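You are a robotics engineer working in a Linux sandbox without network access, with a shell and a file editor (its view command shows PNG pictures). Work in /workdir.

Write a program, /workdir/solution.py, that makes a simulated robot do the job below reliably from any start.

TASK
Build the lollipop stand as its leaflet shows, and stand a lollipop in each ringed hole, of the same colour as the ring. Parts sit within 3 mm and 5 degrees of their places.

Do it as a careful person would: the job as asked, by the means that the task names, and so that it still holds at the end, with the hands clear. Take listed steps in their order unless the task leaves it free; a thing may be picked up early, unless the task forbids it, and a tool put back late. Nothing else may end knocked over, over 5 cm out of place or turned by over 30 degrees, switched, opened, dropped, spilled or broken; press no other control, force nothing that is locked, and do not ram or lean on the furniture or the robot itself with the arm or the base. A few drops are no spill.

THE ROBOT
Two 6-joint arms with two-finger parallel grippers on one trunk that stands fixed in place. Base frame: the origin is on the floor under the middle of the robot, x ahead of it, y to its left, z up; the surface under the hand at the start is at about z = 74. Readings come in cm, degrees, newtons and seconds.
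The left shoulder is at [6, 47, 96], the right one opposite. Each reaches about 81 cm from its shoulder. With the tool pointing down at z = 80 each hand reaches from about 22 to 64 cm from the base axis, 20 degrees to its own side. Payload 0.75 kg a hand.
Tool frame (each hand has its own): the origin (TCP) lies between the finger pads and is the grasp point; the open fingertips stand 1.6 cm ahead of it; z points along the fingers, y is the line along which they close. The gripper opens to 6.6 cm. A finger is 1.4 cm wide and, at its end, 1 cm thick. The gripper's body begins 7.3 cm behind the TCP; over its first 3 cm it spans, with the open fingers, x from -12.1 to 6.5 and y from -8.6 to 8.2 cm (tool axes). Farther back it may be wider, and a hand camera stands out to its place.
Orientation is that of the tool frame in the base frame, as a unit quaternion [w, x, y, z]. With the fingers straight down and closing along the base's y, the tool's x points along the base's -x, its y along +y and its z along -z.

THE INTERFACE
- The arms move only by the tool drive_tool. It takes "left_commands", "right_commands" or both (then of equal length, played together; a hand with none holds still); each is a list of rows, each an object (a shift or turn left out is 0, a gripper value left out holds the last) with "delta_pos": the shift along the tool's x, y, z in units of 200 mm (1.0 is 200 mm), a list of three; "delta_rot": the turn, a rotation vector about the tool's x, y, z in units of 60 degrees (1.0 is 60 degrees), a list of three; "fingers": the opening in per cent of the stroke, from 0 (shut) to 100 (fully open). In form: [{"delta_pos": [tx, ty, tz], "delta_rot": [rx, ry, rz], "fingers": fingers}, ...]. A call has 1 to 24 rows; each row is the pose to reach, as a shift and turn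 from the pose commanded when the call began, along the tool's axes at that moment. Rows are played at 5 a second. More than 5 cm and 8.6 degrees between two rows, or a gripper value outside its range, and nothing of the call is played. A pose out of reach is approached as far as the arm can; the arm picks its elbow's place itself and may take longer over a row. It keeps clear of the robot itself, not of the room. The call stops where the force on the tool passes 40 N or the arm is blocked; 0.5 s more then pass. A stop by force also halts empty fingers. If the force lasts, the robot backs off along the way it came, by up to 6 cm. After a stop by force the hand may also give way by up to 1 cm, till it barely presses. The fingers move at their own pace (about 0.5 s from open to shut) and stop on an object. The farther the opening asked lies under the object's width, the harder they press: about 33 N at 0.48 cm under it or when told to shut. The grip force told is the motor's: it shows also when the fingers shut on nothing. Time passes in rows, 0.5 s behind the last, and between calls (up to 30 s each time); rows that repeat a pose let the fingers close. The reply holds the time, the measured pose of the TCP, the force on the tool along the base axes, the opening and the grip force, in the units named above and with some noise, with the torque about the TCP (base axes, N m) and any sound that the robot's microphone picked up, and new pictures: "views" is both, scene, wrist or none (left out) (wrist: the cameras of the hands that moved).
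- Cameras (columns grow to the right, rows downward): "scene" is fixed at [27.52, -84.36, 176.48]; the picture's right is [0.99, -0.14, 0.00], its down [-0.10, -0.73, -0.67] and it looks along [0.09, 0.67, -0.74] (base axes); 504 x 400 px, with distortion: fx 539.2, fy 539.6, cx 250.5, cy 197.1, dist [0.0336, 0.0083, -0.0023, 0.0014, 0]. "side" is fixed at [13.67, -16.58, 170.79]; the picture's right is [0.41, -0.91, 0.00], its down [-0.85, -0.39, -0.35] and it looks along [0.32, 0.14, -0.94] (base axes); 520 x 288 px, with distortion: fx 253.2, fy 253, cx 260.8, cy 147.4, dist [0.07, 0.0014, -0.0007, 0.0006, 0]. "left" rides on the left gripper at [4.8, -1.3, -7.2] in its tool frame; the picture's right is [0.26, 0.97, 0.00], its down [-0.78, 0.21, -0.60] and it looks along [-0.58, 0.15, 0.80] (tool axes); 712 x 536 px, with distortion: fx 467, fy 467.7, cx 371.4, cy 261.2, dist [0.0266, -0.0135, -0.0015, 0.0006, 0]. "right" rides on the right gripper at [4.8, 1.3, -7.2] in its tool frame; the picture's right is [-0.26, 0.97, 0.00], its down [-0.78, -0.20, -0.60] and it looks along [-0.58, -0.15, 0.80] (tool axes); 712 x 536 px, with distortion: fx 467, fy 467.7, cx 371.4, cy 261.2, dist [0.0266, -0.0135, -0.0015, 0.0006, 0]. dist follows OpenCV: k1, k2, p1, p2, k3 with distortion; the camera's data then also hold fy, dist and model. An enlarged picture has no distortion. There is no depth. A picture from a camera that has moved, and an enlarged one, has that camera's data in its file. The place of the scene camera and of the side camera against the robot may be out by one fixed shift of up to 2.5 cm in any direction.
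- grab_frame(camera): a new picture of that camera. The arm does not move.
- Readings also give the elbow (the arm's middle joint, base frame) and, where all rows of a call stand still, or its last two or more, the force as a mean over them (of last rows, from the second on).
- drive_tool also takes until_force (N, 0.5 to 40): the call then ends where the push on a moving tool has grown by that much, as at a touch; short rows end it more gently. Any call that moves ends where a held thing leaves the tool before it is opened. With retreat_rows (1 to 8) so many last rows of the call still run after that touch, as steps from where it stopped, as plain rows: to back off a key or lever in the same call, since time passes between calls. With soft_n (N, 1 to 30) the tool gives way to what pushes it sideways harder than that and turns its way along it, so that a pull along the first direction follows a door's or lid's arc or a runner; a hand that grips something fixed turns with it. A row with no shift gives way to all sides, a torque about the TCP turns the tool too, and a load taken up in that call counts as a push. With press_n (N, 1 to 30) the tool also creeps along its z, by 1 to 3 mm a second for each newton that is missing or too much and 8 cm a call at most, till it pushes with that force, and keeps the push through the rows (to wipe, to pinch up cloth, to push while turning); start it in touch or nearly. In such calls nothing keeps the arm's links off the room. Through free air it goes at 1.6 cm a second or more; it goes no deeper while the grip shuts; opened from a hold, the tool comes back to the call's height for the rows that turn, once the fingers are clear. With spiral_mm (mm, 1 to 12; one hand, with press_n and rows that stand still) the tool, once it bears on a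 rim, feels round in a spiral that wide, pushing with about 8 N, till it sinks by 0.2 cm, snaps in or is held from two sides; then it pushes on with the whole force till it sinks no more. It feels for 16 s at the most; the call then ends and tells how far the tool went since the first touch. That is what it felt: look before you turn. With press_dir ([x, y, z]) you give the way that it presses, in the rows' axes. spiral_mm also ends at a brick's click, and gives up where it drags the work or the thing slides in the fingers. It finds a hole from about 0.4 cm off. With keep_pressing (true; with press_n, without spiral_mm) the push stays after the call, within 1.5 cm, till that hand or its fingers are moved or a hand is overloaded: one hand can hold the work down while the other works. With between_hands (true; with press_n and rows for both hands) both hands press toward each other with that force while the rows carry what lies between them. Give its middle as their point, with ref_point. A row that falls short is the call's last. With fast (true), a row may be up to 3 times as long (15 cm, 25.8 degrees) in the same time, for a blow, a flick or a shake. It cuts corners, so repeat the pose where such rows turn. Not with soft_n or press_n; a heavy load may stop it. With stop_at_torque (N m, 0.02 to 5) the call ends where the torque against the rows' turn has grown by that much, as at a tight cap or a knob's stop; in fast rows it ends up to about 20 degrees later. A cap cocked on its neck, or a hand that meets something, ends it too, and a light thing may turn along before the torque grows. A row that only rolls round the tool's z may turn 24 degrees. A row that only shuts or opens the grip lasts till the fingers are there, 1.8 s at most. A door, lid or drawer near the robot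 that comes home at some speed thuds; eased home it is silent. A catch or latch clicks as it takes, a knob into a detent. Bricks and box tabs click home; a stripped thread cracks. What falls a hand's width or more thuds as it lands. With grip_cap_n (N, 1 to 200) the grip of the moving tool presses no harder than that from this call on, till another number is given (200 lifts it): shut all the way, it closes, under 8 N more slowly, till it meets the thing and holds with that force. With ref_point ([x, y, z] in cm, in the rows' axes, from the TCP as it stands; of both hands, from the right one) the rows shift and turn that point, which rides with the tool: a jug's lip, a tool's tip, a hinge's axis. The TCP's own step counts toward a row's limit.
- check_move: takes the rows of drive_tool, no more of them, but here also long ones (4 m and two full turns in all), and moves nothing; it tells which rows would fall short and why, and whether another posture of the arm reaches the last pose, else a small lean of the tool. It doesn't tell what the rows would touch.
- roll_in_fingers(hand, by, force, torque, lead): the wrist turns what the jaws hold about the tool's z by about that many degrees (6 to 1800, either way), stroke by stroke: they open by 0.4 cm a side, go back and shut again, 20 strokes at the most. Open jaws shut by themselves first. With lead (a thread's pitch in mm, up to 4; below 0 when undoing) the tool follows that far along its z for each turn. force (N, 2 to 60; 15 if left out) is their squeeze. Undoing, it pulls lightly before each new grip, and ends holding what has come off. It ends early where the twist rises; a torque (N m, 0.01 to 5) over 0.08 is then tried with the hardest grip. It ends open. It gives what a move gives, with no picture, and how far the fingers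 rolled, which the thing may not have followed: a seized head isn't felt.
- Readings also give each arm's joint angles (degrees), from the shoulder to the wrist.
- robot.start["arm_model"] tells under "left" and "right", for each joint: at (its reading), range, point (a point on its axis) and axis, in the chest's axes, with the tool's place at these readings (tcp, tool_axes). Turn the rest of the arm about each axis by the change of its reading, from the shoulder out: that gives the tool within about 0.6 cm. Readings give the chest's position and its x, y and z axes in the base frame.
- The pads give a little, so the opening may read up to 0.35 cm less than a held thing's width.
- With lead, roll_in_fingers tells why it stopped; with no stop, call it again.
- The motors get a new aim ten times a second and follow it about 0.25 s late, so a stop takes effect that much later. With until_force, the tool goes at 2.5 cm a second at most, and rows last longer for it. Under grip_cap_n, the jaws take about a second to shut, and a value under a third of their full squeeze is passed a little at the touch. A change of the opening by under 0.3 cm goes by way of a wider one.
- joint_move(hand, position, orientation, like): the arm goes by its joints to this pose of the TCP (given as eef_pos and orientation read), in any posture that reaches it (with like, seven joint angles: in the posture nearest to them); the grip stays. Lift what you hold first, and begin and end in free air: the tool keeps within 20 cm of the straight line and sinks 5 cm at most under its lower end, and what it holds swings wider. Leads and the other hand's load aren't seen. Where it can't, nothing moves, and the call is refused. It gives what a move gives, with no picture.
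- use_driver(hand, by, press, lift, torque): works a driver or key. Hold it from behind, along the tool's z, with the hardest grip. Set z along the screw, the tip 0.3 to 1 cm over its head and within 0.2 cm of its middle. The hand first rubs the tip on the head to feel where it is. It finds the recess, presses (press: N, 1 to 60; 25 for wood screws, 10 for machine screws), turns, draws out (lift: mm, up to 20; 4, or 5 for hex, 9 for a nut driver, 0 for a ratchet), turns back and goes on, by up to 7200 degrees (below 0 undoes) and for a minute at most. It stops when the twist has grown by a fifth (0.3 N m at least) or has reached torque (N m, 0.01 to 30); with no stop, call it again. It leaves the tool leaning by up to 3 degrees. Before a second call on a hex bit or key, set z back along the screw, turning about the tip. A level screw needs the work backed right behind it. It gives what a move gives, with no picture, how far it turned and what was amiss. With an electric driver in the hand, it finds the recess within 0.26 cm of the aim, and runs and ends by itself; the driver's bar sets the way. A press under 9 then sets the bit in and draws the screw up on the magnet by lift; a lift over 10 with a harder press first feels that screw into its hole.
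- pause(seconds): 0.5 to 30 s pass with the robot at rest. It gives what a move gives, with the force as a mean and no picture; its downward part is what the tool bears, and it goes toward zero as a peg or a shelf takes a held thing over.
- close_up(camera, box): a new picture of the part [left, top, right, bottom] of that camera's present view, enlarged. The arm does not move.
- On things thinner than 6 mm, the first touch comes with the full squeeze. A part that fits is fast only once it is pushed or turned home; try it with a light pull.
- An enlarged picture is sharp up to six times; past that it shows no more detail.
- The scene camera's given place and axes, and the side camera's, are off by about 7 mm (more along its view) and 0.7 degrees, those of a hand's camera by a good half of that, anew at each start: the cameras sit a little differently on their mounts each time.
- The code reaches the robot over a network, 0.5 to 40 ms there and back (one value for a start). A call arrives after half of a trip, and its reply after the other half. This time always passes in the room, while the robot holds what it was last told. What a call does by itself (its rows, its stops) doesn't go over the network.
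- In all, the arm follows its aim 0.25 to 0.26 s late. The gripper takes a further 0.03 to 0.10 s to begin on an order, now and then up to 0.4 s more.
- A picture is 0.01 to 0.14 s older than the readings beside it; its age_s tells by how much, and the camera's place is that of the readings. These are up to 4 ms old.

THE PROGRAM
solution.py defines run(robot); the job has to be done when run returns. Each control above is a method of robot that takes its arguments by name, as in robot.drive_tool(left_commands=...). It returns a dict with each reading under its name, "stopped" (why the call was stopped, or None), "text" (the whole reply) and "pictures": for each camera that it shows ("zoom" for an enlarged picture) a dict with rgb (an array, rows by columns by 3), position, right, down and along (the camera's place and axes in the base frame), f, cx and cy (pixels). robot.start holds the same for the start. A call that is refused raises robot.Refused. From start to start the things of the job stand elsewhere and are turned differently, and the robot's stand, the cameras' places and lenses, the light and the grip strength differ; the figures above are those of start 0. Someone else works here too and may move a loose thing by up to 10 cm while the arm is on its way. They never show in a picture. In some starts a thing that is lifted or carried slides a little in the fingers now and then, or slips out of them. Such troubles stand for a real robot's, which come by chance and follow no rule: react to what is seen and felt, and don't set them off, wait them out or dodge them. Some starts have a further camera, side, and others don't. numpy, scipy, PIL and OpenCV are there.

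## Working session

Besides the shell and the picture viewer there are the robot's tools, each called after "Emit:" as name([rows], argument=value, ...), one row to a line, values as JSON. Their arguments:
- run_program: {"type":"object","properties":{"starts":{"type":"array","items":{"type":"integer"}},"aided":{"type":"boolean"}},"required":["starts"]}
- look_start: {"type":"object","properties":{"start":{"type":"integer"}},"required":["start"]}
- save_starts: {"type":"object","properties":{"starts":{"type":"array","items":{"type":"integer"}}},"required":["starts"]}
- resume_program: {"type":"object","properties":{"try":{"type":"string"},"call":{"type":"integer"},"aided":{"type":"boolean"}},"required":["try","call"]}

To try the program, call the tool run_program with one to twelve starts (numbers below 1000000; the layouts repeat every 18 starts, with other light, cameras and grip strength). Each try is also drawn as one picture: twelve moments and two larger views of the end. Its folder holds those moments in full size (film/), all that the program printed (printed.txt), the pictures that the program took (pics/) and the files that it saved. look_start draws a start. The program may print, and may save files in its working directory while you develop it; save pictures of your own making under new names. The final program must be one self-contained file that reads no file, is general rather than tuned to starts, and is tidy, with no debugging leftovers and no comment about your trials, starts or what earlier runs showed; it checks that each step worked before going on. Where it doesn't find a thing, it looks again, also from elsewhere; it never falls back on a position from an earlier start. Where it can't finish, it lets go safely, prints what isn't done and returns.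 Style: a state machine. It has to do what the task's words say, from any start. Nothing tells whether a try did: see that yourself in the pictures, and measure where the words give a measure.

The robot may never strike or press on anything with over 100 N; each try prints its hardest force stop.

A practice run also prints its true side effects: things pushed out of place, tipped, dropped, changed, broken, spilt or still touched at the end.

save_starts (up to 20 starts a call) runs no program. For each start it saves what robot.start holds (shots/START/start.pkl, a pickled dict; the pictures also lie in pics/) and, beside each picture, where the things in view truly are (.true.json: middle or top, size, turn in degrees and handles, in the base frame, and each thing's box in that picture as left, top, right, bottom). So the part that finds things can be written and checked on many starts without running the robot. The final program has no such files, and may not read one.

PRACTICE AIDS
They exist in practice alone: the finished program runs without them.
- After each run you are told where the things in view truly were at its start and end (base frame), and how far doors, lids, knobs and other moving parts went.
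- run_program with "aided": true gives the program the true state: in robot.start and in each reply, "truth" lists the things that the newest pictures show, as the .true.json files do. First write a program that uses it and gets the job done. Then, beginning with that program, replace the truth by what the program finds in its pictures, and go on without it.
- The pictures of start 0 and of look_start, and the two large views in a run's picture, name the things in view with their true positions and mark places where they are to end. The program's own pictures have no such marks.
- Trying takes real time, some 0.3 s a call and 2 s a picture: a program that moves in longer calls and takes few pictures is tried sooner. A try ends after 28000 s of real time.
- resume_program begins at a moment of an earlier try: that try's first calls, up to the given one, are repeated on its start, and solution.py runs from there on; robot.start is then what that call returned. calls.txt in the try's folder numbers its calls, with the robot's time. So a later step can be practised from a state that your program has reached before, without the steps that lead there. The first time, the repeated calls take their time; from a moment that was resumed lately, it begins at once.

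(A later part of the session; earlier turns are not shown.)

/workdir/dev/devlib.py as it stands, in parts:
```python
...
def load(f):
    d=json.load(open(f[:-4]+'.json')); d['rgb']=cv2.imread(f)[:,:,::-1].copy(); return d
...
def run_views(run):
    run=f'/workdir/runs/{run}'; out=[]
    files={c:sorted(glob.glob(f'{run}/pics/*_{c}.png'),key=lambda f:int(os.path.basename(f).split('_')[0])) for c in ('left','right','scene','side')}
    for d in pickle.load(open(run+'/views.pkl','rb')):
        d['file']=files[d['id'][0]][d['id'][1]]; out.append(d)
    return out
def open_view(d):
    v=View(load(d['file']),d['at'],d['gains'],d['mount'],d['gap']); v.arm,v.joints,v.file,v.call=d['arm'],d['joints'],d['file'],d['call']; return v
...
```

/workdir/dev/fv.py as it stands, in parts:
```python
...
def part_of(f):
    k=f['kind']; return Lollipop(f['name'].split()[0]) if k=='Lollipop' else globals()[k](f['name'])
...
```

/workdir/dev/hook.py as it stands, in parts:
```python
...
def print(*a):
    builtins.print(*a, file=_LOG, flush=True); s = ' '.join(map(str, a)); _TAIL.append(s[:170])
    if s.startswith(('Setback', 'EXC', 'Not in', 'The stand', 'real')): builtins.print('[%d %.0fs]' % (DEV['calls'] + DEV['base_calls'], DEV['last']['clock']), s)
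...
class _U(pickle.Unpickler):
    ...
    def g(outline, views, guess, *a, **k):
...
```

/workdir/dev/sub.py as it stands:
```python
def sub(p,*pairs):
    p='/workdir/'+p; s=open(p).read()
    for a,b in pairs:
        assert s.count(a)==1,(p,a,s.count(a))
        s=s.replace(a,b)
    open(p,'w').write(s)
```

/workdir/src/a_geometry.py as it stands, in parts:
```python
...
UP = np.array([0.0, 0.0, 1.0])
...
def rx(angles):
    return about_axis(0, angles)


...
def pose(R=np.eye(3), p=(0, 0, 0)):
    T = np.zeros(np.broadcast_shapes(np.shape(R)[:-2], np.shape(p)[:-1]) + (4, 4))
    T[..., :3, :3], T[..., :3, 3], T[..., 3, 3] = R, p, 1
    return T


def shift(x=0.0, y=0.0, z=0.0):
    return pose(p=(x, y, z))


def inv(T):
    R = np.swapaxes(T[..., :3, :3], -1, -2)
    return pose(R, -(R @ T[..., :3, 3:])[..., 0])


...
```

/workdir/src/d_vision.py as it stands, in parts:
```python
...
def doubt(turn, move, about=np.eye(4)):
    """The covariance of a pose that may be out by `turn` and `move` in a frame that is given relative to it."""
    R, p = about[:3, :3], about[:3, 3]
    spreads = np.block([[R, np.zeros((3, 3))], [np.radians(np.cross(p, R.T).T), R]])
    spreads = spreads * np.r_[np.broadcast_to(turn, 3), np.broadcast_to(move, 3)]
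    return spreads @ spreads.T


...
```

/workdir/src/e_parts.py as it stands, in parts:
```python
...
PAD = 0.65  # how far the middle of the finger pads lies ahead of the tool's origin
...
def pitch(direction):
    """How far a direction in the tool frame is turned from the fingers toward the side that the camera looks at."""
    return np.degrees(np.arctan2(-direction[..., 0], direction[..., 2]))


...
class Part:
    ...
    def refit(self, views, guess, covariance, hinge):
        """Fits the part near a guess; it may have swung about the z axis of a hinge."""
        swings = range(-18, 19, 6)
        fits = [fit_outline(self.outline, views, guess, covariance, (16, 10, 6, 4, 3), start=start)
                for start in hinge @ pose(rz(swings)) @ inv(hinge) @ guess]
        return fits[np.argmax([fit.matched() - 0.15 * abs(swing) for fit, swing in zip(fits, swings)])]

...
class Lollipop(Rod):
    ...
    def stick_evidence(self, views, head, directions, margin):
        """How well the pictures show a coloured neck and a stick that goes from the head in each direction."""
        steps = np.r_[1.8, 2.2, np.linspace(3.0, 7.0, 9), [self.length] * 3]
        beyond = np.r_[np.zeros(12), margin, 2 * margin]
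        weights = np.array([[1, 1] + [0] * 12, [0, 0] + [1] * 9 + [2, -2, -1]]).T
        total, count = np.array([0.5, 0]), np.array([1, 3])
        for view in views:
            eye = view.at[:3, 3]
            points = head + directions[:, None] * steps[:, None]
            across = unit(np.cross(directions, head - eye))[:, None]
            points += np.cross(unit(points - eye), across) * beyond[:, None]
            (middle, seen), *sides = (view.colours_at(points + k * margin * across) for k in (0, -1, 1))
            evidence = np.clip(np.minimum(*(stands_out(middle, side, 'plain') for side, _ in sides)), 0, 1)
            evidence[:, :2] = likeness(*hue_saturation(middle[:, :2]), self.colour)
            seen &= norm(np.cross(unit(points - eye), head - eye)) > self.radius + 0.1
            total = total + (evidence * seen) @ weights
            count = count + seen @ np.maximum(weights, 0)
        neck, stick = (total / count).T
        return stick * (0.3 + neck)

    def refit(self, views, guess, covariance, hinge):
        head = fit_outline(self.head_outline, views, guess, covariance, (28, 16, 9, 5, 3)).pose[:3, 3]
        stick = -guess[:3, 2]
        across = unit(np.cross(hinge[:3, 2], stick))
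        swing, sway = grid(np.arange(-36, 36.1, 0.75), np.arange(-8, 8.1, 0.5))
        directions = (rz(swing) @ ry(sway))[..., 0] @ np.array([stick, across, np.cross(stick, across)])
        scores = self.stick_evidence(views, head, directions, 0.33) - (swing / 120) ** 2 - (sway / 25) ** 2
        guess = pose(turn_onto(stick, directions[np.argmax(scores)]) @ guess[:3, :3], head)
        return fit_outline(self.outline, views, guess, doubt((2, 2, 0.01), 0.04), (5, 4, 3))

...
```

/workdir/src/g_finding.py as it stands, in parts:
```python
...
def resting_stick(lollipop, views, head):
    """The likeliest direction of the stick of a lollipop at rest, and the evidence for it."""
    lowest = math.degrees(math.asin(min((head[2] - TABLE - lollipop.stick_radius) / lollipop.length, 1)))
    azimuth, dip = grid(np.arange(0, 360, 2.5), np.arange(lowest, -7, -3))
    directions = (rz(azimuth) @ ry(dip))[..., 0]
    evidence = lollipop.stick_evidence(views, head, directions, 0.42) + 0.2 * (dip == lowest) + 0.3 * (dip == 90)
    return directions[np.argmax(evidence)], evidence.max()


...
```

View /workdir/v/m.png

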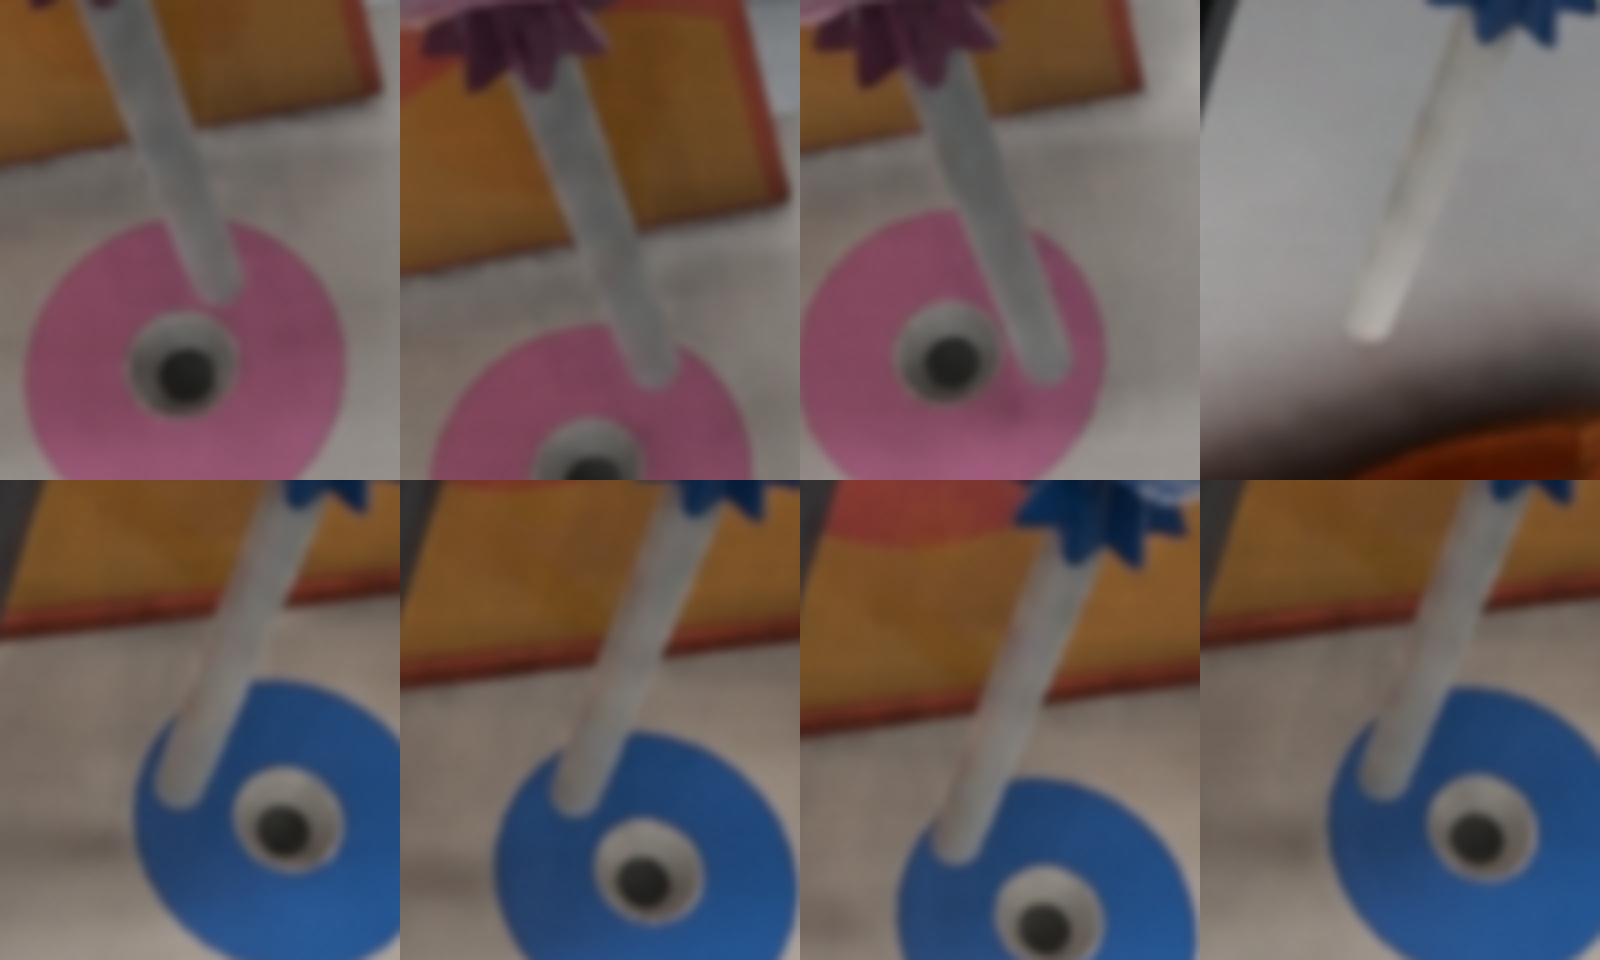

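```bash
cd /workdir/dev; python3 - <<'E'
from sub import sub
sub('src/e_parts.py',
('''        """How well the pictures show a coloured neck and a stick that goes from the head in each direction."""''','''        """How well the pictures show a coloured neck, and a stick, that go from the head in each direction."""'''),
('''        neck, stick = (total / count).T
        return stick * (0.3 + neck)
''','''        return (total / count).T
'''),
("scores = self.stick_evidence(views, head, directions, 0.33) - (swing","scores = self.stick_evidence(views, head, directions, 0.33)[1] - (swing"))
sub('src/g_finding.py',
("    evidence = lollipop.stick_evidence(views, head, directions, 0.42) + 0.2 * (dip == lowest) + 0.3 * (dip == 90)\n",
"    neck, stick = lollipop.stick_evidence(views, head, directions, 0.42)\n    evidence = stick * (0.3 + neck) + 0.2 * (dip == lowest) + 0.3 * (dip == 90)\n"))
E
cat > t45.py <<'E'
from devlib import *
from fv import part_of
def refits(run,kind):
    F=pickle.load(open(f'/workdir/runs/{run}/fits.pkl','rb')); V={d['id']:d for d in run_views(run)}
    for i,f in enumerate(F):
        if f['kind']!=kind or f['state'] not in ('approach','grasp','line_up','regain'): continue
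        vs=[]
        for vid,at in f['views']: v=open_view(V[vid]); v.at=at; vs.append(v)
        P=part_of(f); g=f['guess']
        if f['state']=='approach':
            hinge=pose(p=g[:3,3]); cov=doubt((0.7,0.7,8),(0.4,0.4,0.1),inv(g)@hinge)
        else:
            if len(vs)>1: continue
            tool=vs[0].at@inv(vs[0].mount); hinge=tool@pose(rx(-90),PAD*UP); cov=doubt((2,4,2),(0.3,0.1,0.3),inv(g)@tool@shift(z=PAD))
        yield i,f,P,vs,cov,hinge
if __name__=='__main__':
  for run in sys.argv[1:]:
    for i,f,P,vs,cov,hinge in refits(run,'Lollipop'):
        n=P.refit(vs,f['guess'],cov,hinge); tool=vs[0].at@inv(vs[0].mount)
        pp=lambda T: pitch(-(inv(tool)@T)[:3,2])
        print(run[-2:],i,f['state'],f['name'][:4],'guess %.1f old %.1f new %.1f'%(pp(f['guess']),pp(f['pose']),pp(n.pose)),' '.join('%s %d/%d'%(k,c[2],c[1]) for k,c in sorted(n.counts.items())))
E
python3 t45.py 020_start52 020_start37 020_start39
```

```text
52 0 approach purp guess 53.3 old 54.6 new 54.6 head 35/48 stick 25/26 tip 5/6
52 1 approach gree guess -105.8 old -106.2 new -106.2 head 21/39 stick 29/29 tip 0/0
52 38 approach pink guess 71.9 old 71.3 new 71.1 head 30/48 stick 36/36 tip 4/6
52 39 approach pink guess 73.0 old 71.5 new 71.5 head 34/48 stick 38/38 tip 5/6
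52 40 grasp pink guess 73.2 old 78.5 new 76.4 head 23/31 stick 34/36 tip 4/6
52 41 line_up pink guess 78.5 old 79.7 new 79.4 head 22/28 stick 29/36 tip 0/6
52 43 line_up pink guess 79.7 old 72.9 new 72.8 head 21/28 stick 30/32 tip 4/6
52 45 line_up pink guess 72.9 old 73.6 new 73.6 head 23/28 stick 34/34 tip 6/6
52 48 approach blue guess 76.6 old 76.1 new 76.1 head 29/48 stick 38/38 tip 6/6
52 49 grasp blue guess 76.7 old 81.8 new 81.8 head 24/27 stick 25/36 tip 3/6
52 50 line_up blue guess 81.8 old 83.4 new 78.3 head 18/26 stick 28/34 tip 6/6
52 52 line_up blue guess 83.4 old 83.3 new 78.2 head 19/26 stick 29/34 tip 6/6
52 54 line_up blue guess 83.3 old 82.5 new 78.1 head 19/26 stick 30/34 tip 6/6
52 56 line_up blue guess 82.5 old 82.4 new 78.1 head 19/26 stick 30/34 tip 6/6
52 61 regain blue guess 82.4 old 81.0 new 78.2 head 20/27 stick 34/34 tip 5/6
52 62 line_up blue guess 81.0 old 78.3 new 78.3 head 19/27 stick 31/34 tip 6/6
52 64 line_up blue guess 78.3 old 81.3 new 78.2 head 19/27 stick 29/34 tip 6/6
52 66 line_up blue guess 81.3 old 84.1 new 78.4 head 18/27 stick 28/34 tip 6/6
52 68 line_up blue guess 84.1 old 83.4 new 78.2 head 20/26 stick 32/34 tip 5/6
37 0 approach purp guess 64.8 old 68.1 new 64.2 head 36/48 stick 34/34 tip 6/6
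37 1 approach yell guess -104.7 old -107.7 new -105.1 head 35/41 stick 7/7 tip 0/0
39 0 approach purp guess 108.6 old 108.0 new 108.0 head 0/0 stick 28/28 tip 0/0
39 1 approach gree guess -52.6 old -47.1 new -47.1 head 36/41 stick 23/23 tip 0/0
```

```bash
cd /workdir/dev; sed -n '/approach (.post/,/^.123 /p' ../runs/020_start37/log.txt | cut -c1-190
```

```text
[52 169s] approach ('post', 'right', 1.9, 'seat')
     fit2 post turn [-0.1 -0.3  0.1] move [0.03 0.25 0.02] body 30/30 pin 12/12 shoulder 22/22
[56 185s] grasp 
     gap 1.8 miss [ 0.02 -0.06  0.02]
     fit3 post turn [-0.2 -0.2  0. ] move [ 0.01  0.08 -0.02] body 7/7 pin 10/10 shoulder 10/10
[60 192s] carry 
[61 197s] line_up 
     fit4 post turn [0.1 0.1 0. ] move [-0.01 -0.01 -0.02] body 6/7 pin 10/10 shoulder 10/10
     fit5 base turn [-0.1  0.  -0. ] move [-0.07 -0.01  0.07] green 30/36 orange 15/20 red 36/36 rim 95/114 yellow 36/36
     fit6 base turn [-0.1  0.   0. ] move [ 0.04 -0.03 -0.02] green 36/36 orange 35/36 red 36/36 rim 81/116 yellow 36/36
     fit7 post turn [0.5 0.6 0. ] move [-0.03 -0.22 -0.27] body 76/96 pin 72/74 shoulder 35/40
     hover off [-0.05  0.06  1.93] turn [-0. -0. -0.] F [0.2, 2.0, 1.0] dq [-0.51 -0.07  0.84 -0.28 -0.13  0.09] gap 1.8
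[65 211s] insert 
     entry off [-0.01  0.11  1.4 ] turn [-0.1  0.2  0.1] F [-2.7, -4.4, 2.5] dq [-0.49  0.01  0.3  -2.09 -0.55  2.05] gap 1.8
     half off [0.2  0.13 1.23] turn [-0.1 -0.2  0.2] F [-4.5, -5.7, 4.2] dq [-0.4   0.26  0.44 -1.91 -0.56  2.29] gap 1.79
     push 1 off [0.44 0.28 1.17] turn [ 0.5 -1.   0.1] F [-3.4, -6.2, 7.6] dq [-0.37  0.64  0.46 -0.22 -0.22  0.82] gap 1.8
     push 2 off [0.51 0.07 0.47] turn [ 0.5 -0.  -0.5] F [1.1, 2.6, 2.2] dq [-0.13  0.07  1.19 -1.57 -0.42  1.43] gap 1.79
     push 5 off [ 0.35 -0.05 -0.21] turn [ 0.2  0.1 -0.5] F [-1.4, -0.3, 4.9] dq [-0.21  0.16  1.16 -0.52 -0.14  0.49] gap 1.79
[71 222s] release 
[73 225s] check 
     fit8 base turn [-0.2 -0.   0.1] move [ 0.26 -0.07  0.25] green 36/36 orange 36/36 red 36/36 rim 105/117 yellow 36/36
     fit9 post turn [ 0.3  1.6 -0. ] move [0.06 0.29 0.2 ] body 66/84 pin 22/49 shoulder 24/40
     home? post [-1.55  0.33 -0.01  0.04  0.19  0.2 ] True
[74 225s] choose 
[74 225s] approach ('post', 'right', 0.6, 'seat')
     fit10 post turn [ 0.3 -0.2  0.4] move [0.06 0.09 0.02] body 6/8 shoulder 30/32
[77 236s] grasp 
     gap 1.83 miss [-0.03  0.03  0.01]
     fit11 post turn [ 0.5 -0.4  0. ] move [ 0.09 -0.03  0.05] body 6/6 pin 2/2 shoulder 14/14
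[80 241s] carry 
[81 246s] line_up 
     fit12 post turn [-0.   0.1  0. ] move [-0.01 -0.01 -0.01] body 6/6 pin 2/2 shoulder 13/14
     fit13 base turn [-0.2 -0.1 -0.2] move [-0.24 -0.06  0.03] green 36/36 orange 36/36 red 36/36 rim 97/119 yellow 36/36
     fit14 base turn [-0.1 -0.   0.1] move [0.01 0.05 0.1 ] green 36/36 orange 36/36 red 36/36 rim 81/100 yellow 36/36
     fit15 post turn [-0.3  0.6 -0. ] move [ 0.04 -0.27 -0.11] body 75/96 pin 50/70 shoulder 26/40
     hover off [-0.11 -0.09  1.99] turn [-0.3  0.3 -0. ] F [0.4, -0.8, 0.1] dq [-0.52  0.35  0.15 -0.59 -0.08  0.33] gap 1.81
     hover off [-0.03  0.01  2.11] turn [0.3 0.1 0.2] F [0.2, 0.6, 1.3] dq [-0.38  0.56 -0.19 -1.02  0.37  0.78] gap 1.81
[87 265s] insert 
     entry off [0.08 0.21 1.35] turn [ 0.  -0.2 -0.2] F [-0.1, -0.3, 4.2] dq [-0.59  0.37  0.63 -0.67 -0.24  0.22] gap 1.81
     half off [0.26 0.28 1.34] turn [ 0.3 -0.6 -0.2] F [-1.0, -0.1, 8.6] dq [-0.57  0.91  0.69 -0.56 -0.33  0.25] gap 1.81
     push 1 off [0.55 0.41 1.34] turn [ 0.6 -1.4 -0.1] F [-1.2, -0.8, 14.2] dq [-0.59  1.48  0.77 -0.08  0.08  0.1 ] gap 1.81
     push 2 off [0.61 0.43 1.31] turn [ 0.7 -1.  -0.4] F [-2.4, -2.2, 11.5] dq [-0.42  1.32  1.47 -0.53 -0.33  0.24] gap 1.81
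     push 5 off [0.66 0.45 1.29] turn [ 1.  -1.4 -0.4] F [0.7, 1.0, 15.2] dq [-0.4   1.99  1.13 -0.27  0.66  0.07] gap 1.81
[93 277s] line_up 
     fit16 post turn [3.4 3.4 0. ] move [-0.15 -0.02  0.2 ] body 3/4 shoulder 7/9
     fit17 base turn [ 0.  -0.  -0.1] move [-0.24  0.17 -0.04] green 36/36 orange 36/36 red 36/36 rim 86/100 yellow 36/36
     fit18 base turn [-0.  -0.1  0. ] move [ 0.25 -0.02  0.07] green 36/36 orange 36/36 red 36/36 rim 92/115 yellow 36/36
     fit19 post turn [-0.3 -0.4 -0. ] move [-0.3   0.17 -0.07] body 75/96 pin 56/70 shoulder 25/40
     hover off [-0.    0.03  2.15] turn [-0.1 -0.1  0.2] F [0.4, 0.8, 1.2] dq [-0.46  0.43  0.04 -0.63  0.11  0.55] gap 1.8
[98 290s] insert 
     entry off [0.05 0.18 1.37] turn [ 0.2  0.  -0.2] F [-0.9, 0.7, 4.3] dq [-0.5   0.41  0.6  -0.83 -0.34  0.4 ] gap 1.8
     half off [0.23 0.2  1.3 ] turn [ 0.2 -0.5 -0.1] F [-3.6, -2.8, 8.3] dq [-0.5   0.87  0.71 -0.5  -0.56  0.41] gap 1.81
     push 1 off [0.53 0.19 1.14] turn [ 0.3 -0.9 -0.4] F [-3.9, -3.4, 11.6] dq [-0.41  1.16  1.09 -0.07 -0.61  0.06] gap 1.81
     push 2 off [ 0.31  0.01 -0.05] turn [ 0.2  0.  -0.5] F [2.5, 1.1, 2.7] dq [-0.19  0.29  0.88 -0.71  0.13  0.32] gap 1.81
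[103 298s] release 
[105 301s] check 
     fit20 base turn [-0.  -0.   0.3] move [ 0.37  0.05 -0.1 ] green 36/36 orange 36/36 red 36/36 rim 94/116 yellow 36/36
     fit21 post turn [-0.3 -2.1 -0. ] move [-0.11  0.03  0.02] body 48/54 pin 0/34 shoulder 35/52
     home? post [ 1.7  -1.29 -0.   -0.04  0.13  0.03] True
[106 301s] choose 
[106 301s] approach ('shelf', 'left', 1.4, 'seat')
     fit22 shelf turn [-0.1  0.  -0. ] move [-0.07 -0.03 -0.02] blue 36/36 purple 36/36 rim 61/61
[109 312s] grasp 
     gap 4.71 miss [ 0.11 -0.26 -0.01]
     fit23 shelf turn [0.3 0.2 0.1] move [0.   0.18 0.05] blue 29/29 pink 10/10 purple 34/34 rim 15/24
[113 319s] carry 
[114 322s] line_up 
     fit24 shelf turn [-0.4  0.1 -0.2] move [-0.   0.  -0.3] blue 29/29 pink 11/11 purple 36/36 rim 12/28
     fit25 base turn [-0.1 -0.1 -0.3] move [-0.07 -0.08 -0.11] green 36/36 orange 36/36 red 36/36 rim 89/128 yellow 36/36
     fit26 base turn [-0. -0.  0.] move [ 0.01 -0.03  0.01] green 36/36 orange 36/36 red 10/10 rim 70/100 yellow 36/36
     fit27 shelf turn [ 0.   0.2 -0.3] move [-0.14 -0.01 -0.37] blue 51/72 pink 72/72 purple 59/72 rim 147/200
     hover off [-0.11  0.03  1.9  -0.16  0.03  1.8 ] turn [ 0.3  0.1 -0.2] F [-1.9, 1.0, -0.3] dq [-0.31  0.08  0.25 -0.42 -0.22  0.41] gap 4.7
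     hover off [-0.08 -0.11  2.18  0.   -0.11  2.18] turn [-0.   0.1  0.3] F [-0.1, -0.9, 0.5] dq [-0.21  0.09  0.48 -0.48 -0.21  0.91] gap 4.7
     hover off [0.14 0.1  2.03 0.07 0.1  2.11] turn [-0.2  0.  -0.2] F [0.0, 0.4, -0.2] dq [-0.49  0.04  0.39 -0.05 -0.23  0.15] gap 4.7
     hover off [-0.16 -0.11  2.2  -0.08 -0.11  2.2 ] turn [-0.   0.1  0.3] F [0.1, 0.4, -0.4] dq [-0.24  0.26  0.2  -0.25 -0.06  0.78] gap 4.7
     hover off [ 0.08 -0.09  2.19 -0.01 -0.09  2.14] turn [ 0.2 -0.1 -0.3] F [1.3, -1.1, -0.5] dq [-0.21 -0.16  1.13 -0.5  -0.66  0.77] gap 4.7
[123 352s] insert 
```

```bash
cd /workdir/dev; rm -f ../v/m.png; python3 fv.py 3 620 020_start37:15,27,31:z 020_start37:32
```

```text
(no output)
```

View /workdir/v/m.png

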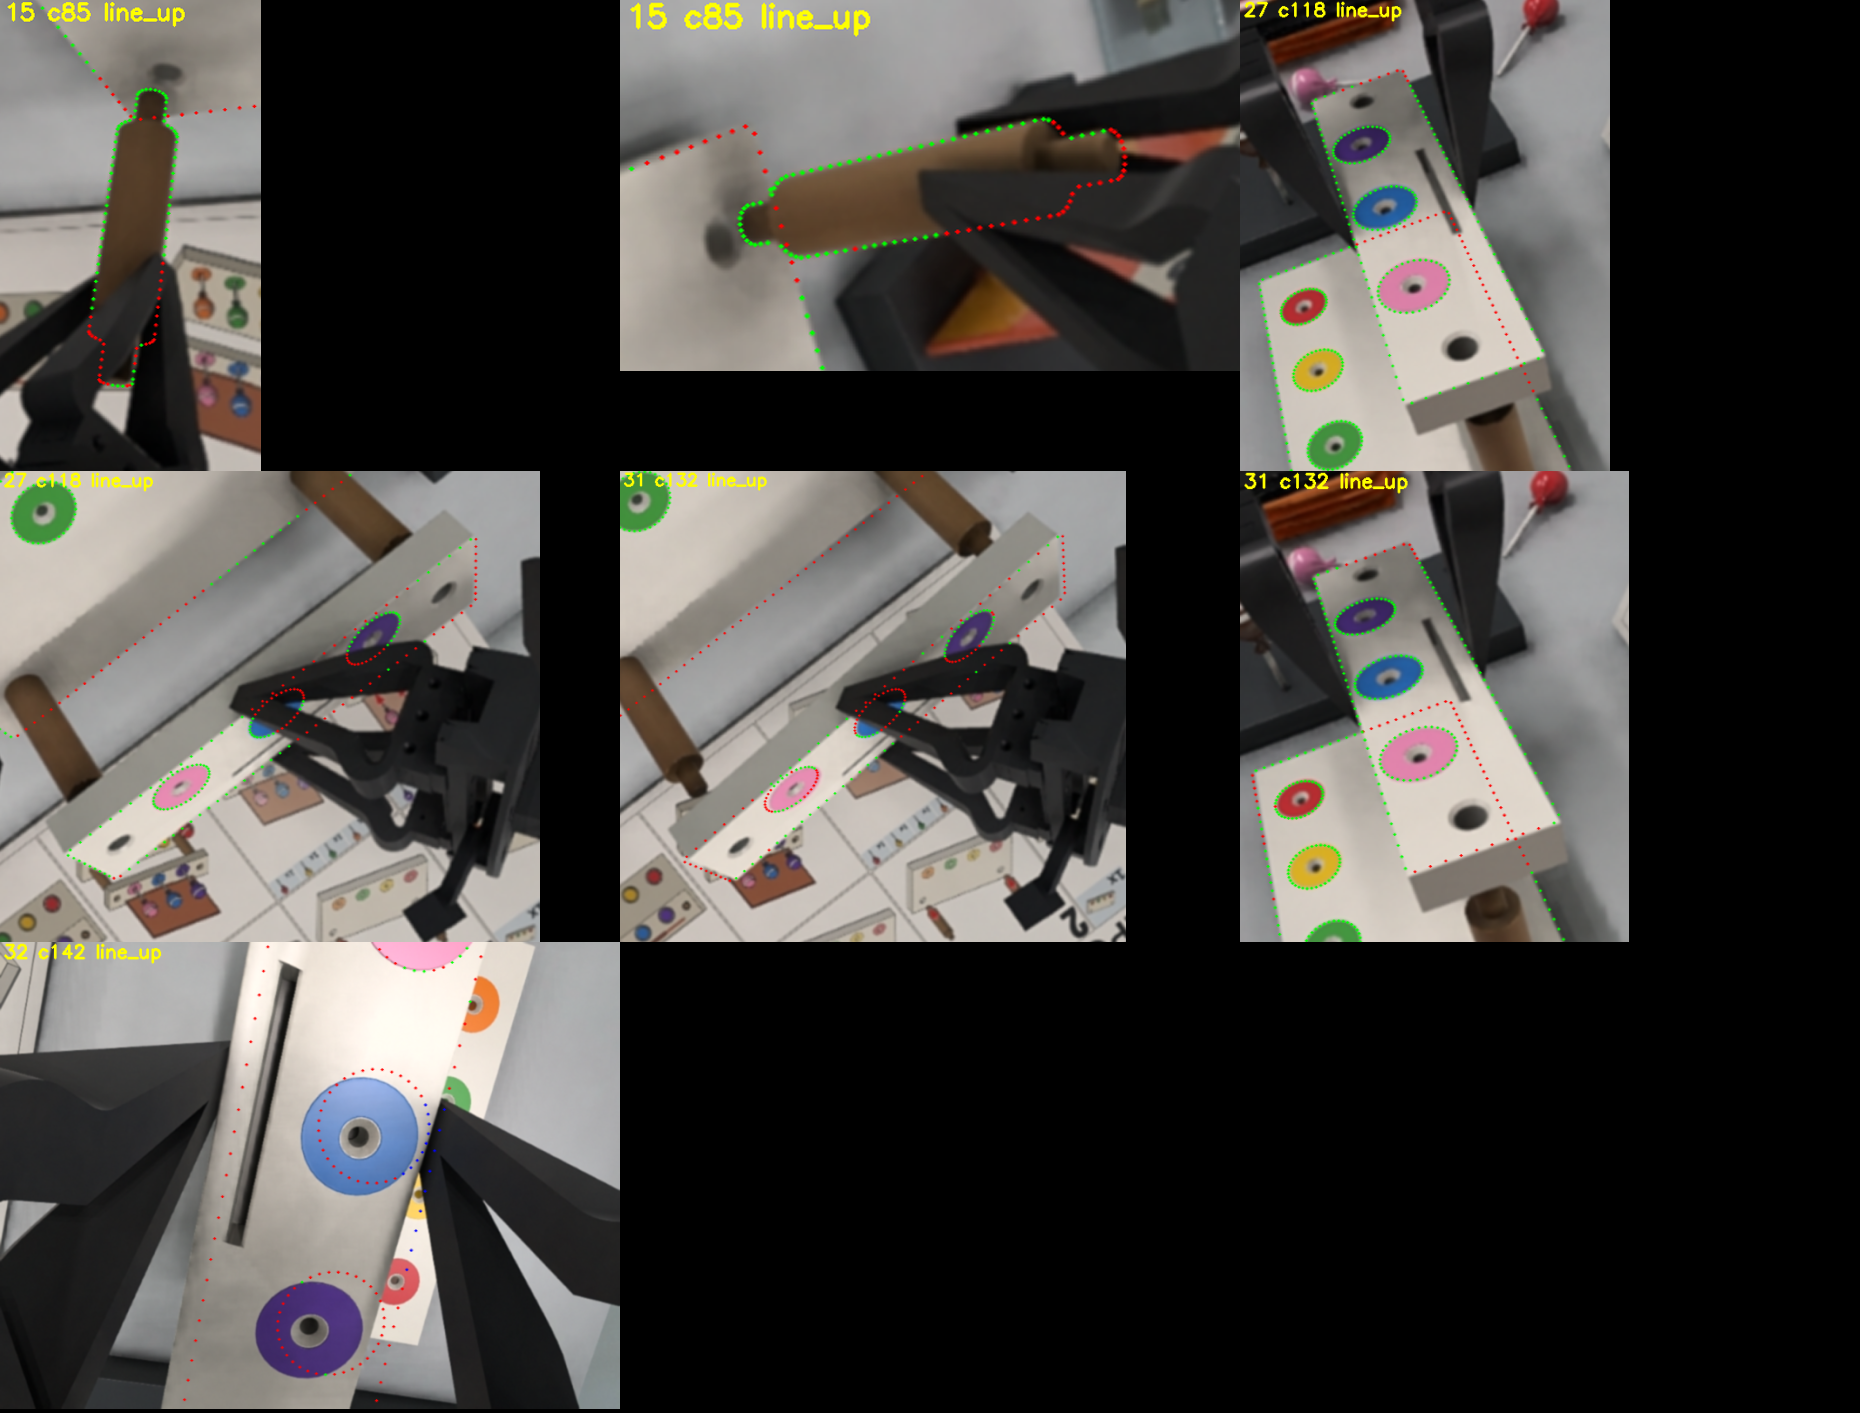

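```bash
cd /workdir/dev; python3 - <<'E'
import pickle
L=pickle.load(open('/workdir/runs/020_start37/log.pkl','rb'))
for n,name,kw,r in L[113:143]:
    print(n,name,[k for k in kw if 'comm' in k],r.get('right_eef_pos'),r.get('right_joint angles'),r.get('left_eef_pos'))
E
```

```text
114 drive_tool ['left_commands'] [36.72, -50.48, 104.96] [-7.4, -25.4, 0.0, 120.4, 1.7, 59.7, -121.4] [50.63, 1.62, 89.83]
115 drive_tool ['left_commands'] [36.71, -50.48, 104.96] [-7.4, -25.4, 0.0, 120.4, 1.7, 59.7, -121.4] [50.33, 1.83, 87.42]
116 drive_tool ['right_commands'] [44.65, -25.79, 101.77] [7.2, 5.1, 0.0, 111.1, 67.2, 61.7, 5.6] [50.22, 1.81, 87.19]
117 drive_tool ['right_commands'] [48.74, -18.77, 101.04] [13.3, 18.5, 0.0, 107.0, 95.2, 62.2, 58.2] [50.19, 1.8, 87.14]
118 drive_tool ['right_commands'] [27.61, 0.89, 99.26] [75.0, 14.6, 0.0, 93.3, -37.0, 45.0, 108.1] [50.15, 1.77, 87.07]
119 drive_tool ['left_commands'] [27.6, 0.94, 99.38] [75.1, 14.5, 0.0, 93.2, -37.0, 45.0, 108.1] [50.44, 1.73, 87.87]
120 drive_tool ['left_commands'] [27.6, 0.96, 99.42] [75.1, 14.5, 0.0, 93.2, -37.0, 45.0, 108.1] [50.54, 1.59, 88.2]
121 drive_tool ['left_commands'] [27.59, 0.99, 99.49] [75.1, 14.4, 0.0, 93.1, -37.0, 45.0, 108.1] [50.68, 1.81, 88.09]
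122 drive_tool ['left_commands'] [27.58, 0.99, 99.54] [75.1, 14.4, 0.0, 93.1, -37.0, 44.9, 108.1] [50.46, 1.59, 88.22]
123 drive_tool ['left_commands'] [27.57, 1.0, 99.59] [75.1, 14.4, 0.0, 93.1, -37.0, 44.9, 108.1] [50.61, 1.61, 88.19]
124 drive_tool ['left_commands'] [27.56, 1.02, 99.63] [75.1, 14.3, 0.0, 93.1, -37.0, 44.9, 108.1] [50.74, 1.68, 87.23]
125 drive_tool ['left_commands'] [27.56, 1.03, 99.65] [75.1, 14.3, 0.0, 93.0, -37.0, 44.9, 108.1] [50.8, 1.45, 87.24]
126 drive_tool ['left_commands'] [27.56, 1.03, 99.68] [75.1, 14.3, 0.0, 93.0, -37.0, 44.9, 108.1] [50.79, 1.29, 87.21]
127 drive_tool ['left_commands'] [27.53, 1.08, 99.76] [75.1, 14.3, 0.0, 93.0, -37.0, 44.9, 108.1] [50.52, 1.06, 87.22]
128 drive_tool ['left_commands'] [27.52, 1.08, 99.83] [75.2, 14.2, 0.0, 92.9, -37.0, 44.9, 108.1] [50.5, 1.3, 86.63]
129 drive_tool ['left_commands'] [27.51, 1.09, 99.86] [75.2, 14.2, 0.0, 92.9, -37.0, 44.9, 108.1] [50.45, 1.39, 88.31]
130 drive_tool ['left_commands'] [27.51, 1.09, 99.87] [75.2, 14.2, 0.0, 92.9, -37.0, 44.9, 108.1] [50.6, 1.79, 88.29]
131 grab_frame [] None None None
132 drive_tool ['right_commands'] [48.71, -18.15, 101.5] [14.1, 18.5, 0.0, 106.1, 95.0, 62.2, 58.9] [50.56, 1.78, 88.15]
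133 drive_tool ['left_commands'] [48.71, -18.17, 101.47] [14.0, 18.5, 0.0, 106.1, 95.1, 62.2, 58.9] [50.35, 1.78, 87.67]
134 drive_tool ['left_commands'] [48.7, -18.21, 101.45] [14.0, 18.5, 0.0, 106.2, 95.1, 62.2, 58.9] [50.64, 1.6, 88.25]
135 drive_tool ['left_commands'] [48.7, -18.23, 101.42] [14.0, 18.5, 0.0, 106.2, 95.1, 62.2, 58.9] [50.61, 1.67, 88.11]
136 drive_tool ['left_commands'] [48.73, -18.22, 101.4] [14.0, 18.5, 0.0, 106.2, 95.1, 62.2, 58.9] [50.6, 1.47, 87.2]
137 drive_tool ['left_commands'] [48.73, -18.23, 101.39] [14.0, 18.6, 0.0, 106.2, 95.1, 62.2, 58.9] [50.7, 1.26, 87.12]
138 drive_tool ['left_commands'] [48.73, -18.24, 101.37] [14.0, 18.6, 0.0, 106.2, 95.1, 62.2, 58.9] [50.57, 1.25, 86.69]
139 drive_tool ['left_commands'] [48.69, -18.27, 101.34] [13.9, 18.6, 0.0, 106.3, 95.1, 62.2, 58.9] [50.6, 1.44, 86.53]
140 drive_tool ['left_commands'] [48.69, -18.29, 101.31] [13.9, 18.6, 0.0, 106.3, 95.1, 62.2, 58.8] [50.6, 1.44, 86.52]
141 drive_tool ['left_commands'] [48.69, -18.29, 101.3] [13.9, 18.6, 0.0, 106.3, 95.1, 62.2, 58.8] [50.52, 1.54, 88.08]
142 drive_tool ['left_commands'] [48.72, -18.3, 101.27] [13.9, 18.6, 0.0, 106.3, 95.1, 62.2, 58.8] [50.55, 1.6, 88.38]
143 drive_tool ['left_commands'] [48.73, -18.31, 101.26] [13.9, 18.6, 0.0, 106.3, 95.1, 62.2, 58.8] [50.53, 1.74, 90.65]
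```

```bash
cd /workdir/dev; grep -n "sign" ../runs/020_start44/log.txt | cut -c1-170; rm -f ../v/m.png; python3 fv.py 3 620 020_start44:28,29 020_start39:0,1 020_start52:30; python3 - <<'E'
import pickle
L=pickle.load(open('/workdir/runs/020_start44/log.pkl','rb'))
for n,name,kw,r in L[105:112]:
    print(n,name,r.get('right_eef_pos'),r.get('right_joint angles'),r.get('right_wrist_force'),r.get('right_finger_gap'),r.get('stopped'))
E
```

```text
6:    shelf [33.7 -5.4 75.9]; sign [ 45.8 -31.8  76.3]; post [ 36.8 -35.5  79.2]; post [ 36.6 -28.5  79.6]; pink [57.7 -1.9 75.4]; blue [63.8 22.2 75.4]; purple [ 53.  -2
90:[104 291s] approach ('sign', 'right', 0.7, 'seat')
91:     fit28 sign turn [ 0.1  0.9 -2.8] move [ 0.07  0.29 -0.02] foot 23/24 side 6/47 tab 23/28 top 21/31
98:    sign [ 45.9 -30.1  76.4]; pink [57.7 -1.9 75.4]; blue [63.8 22.2 75.4]; purple [ 52.9 -26.1  75.3]; orange [55.9 23.3 75.4]; green [41.9 25.4 75.4]; yellow [34.7 2
100:[130 348s] approach ('sign', 'right', 0.8, 'seat')
101:     fit29 sign turn [ 0.   0.1 -0.3] move [-0.2   0.01  0.  ] foot 6/6 side 0/3 tab 14/15 top 6/6
102:Setback: the sign is not where it was.
106 drive_tool [46.7, -34.31, 92.63] [0.0, 19.2, 0.0, 99.4, 42.1, 71.3, 61.5] [3.1, 0.7, -1.8] 2.64 None
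107 drive_tool [46.21, -35.02, 89.68] [-1.4, 20.7, 0.0, 104.1, 45.1, 66.6, 62.4] [-0.1, -0.5, 1.7] 2.64 None
108 drive_tool [46.35, -33.8, 88.49] [-0.1, 22.0, 0.0, 105.3, 47.8, 63.9, 61.1] [-0.6, -2.4, 9.1] 2.66 None
109 drive_tool [47.91, -32.31, 88.43] [1.8, 22.5, 0.0, 105.1, 51.4, 59.1, 63.1] [-0.4, -7.5, 33.3] 2.59 None
110 drive_tool [47.2, -32.24, 88.52] [2.0, 22.3, 0.0, 104.8, 49.7, 61.1, 63.4] [-0.7, -0.4, 2.8] 2.62 stopped in row 7 (right hand): the force on the tool passed its limit at 42 N (the readings are from after the stop); the commanded pose is now the measured one
111 drive_tool [47.2, -32.25, 88.53] [2.0, 22.3, 0.0, 104.8, 49.7, 61.1, 63.4] [-0.6, 0.0, 2.0] 2.62 None
112 drive_tool [46.89, -34.17, 90.67] [-0.6, 19.6, 0.0, 104.0, 47.0, 65.2, 65.1] [0.7, -0.3, -2.8] 2.64 None
```

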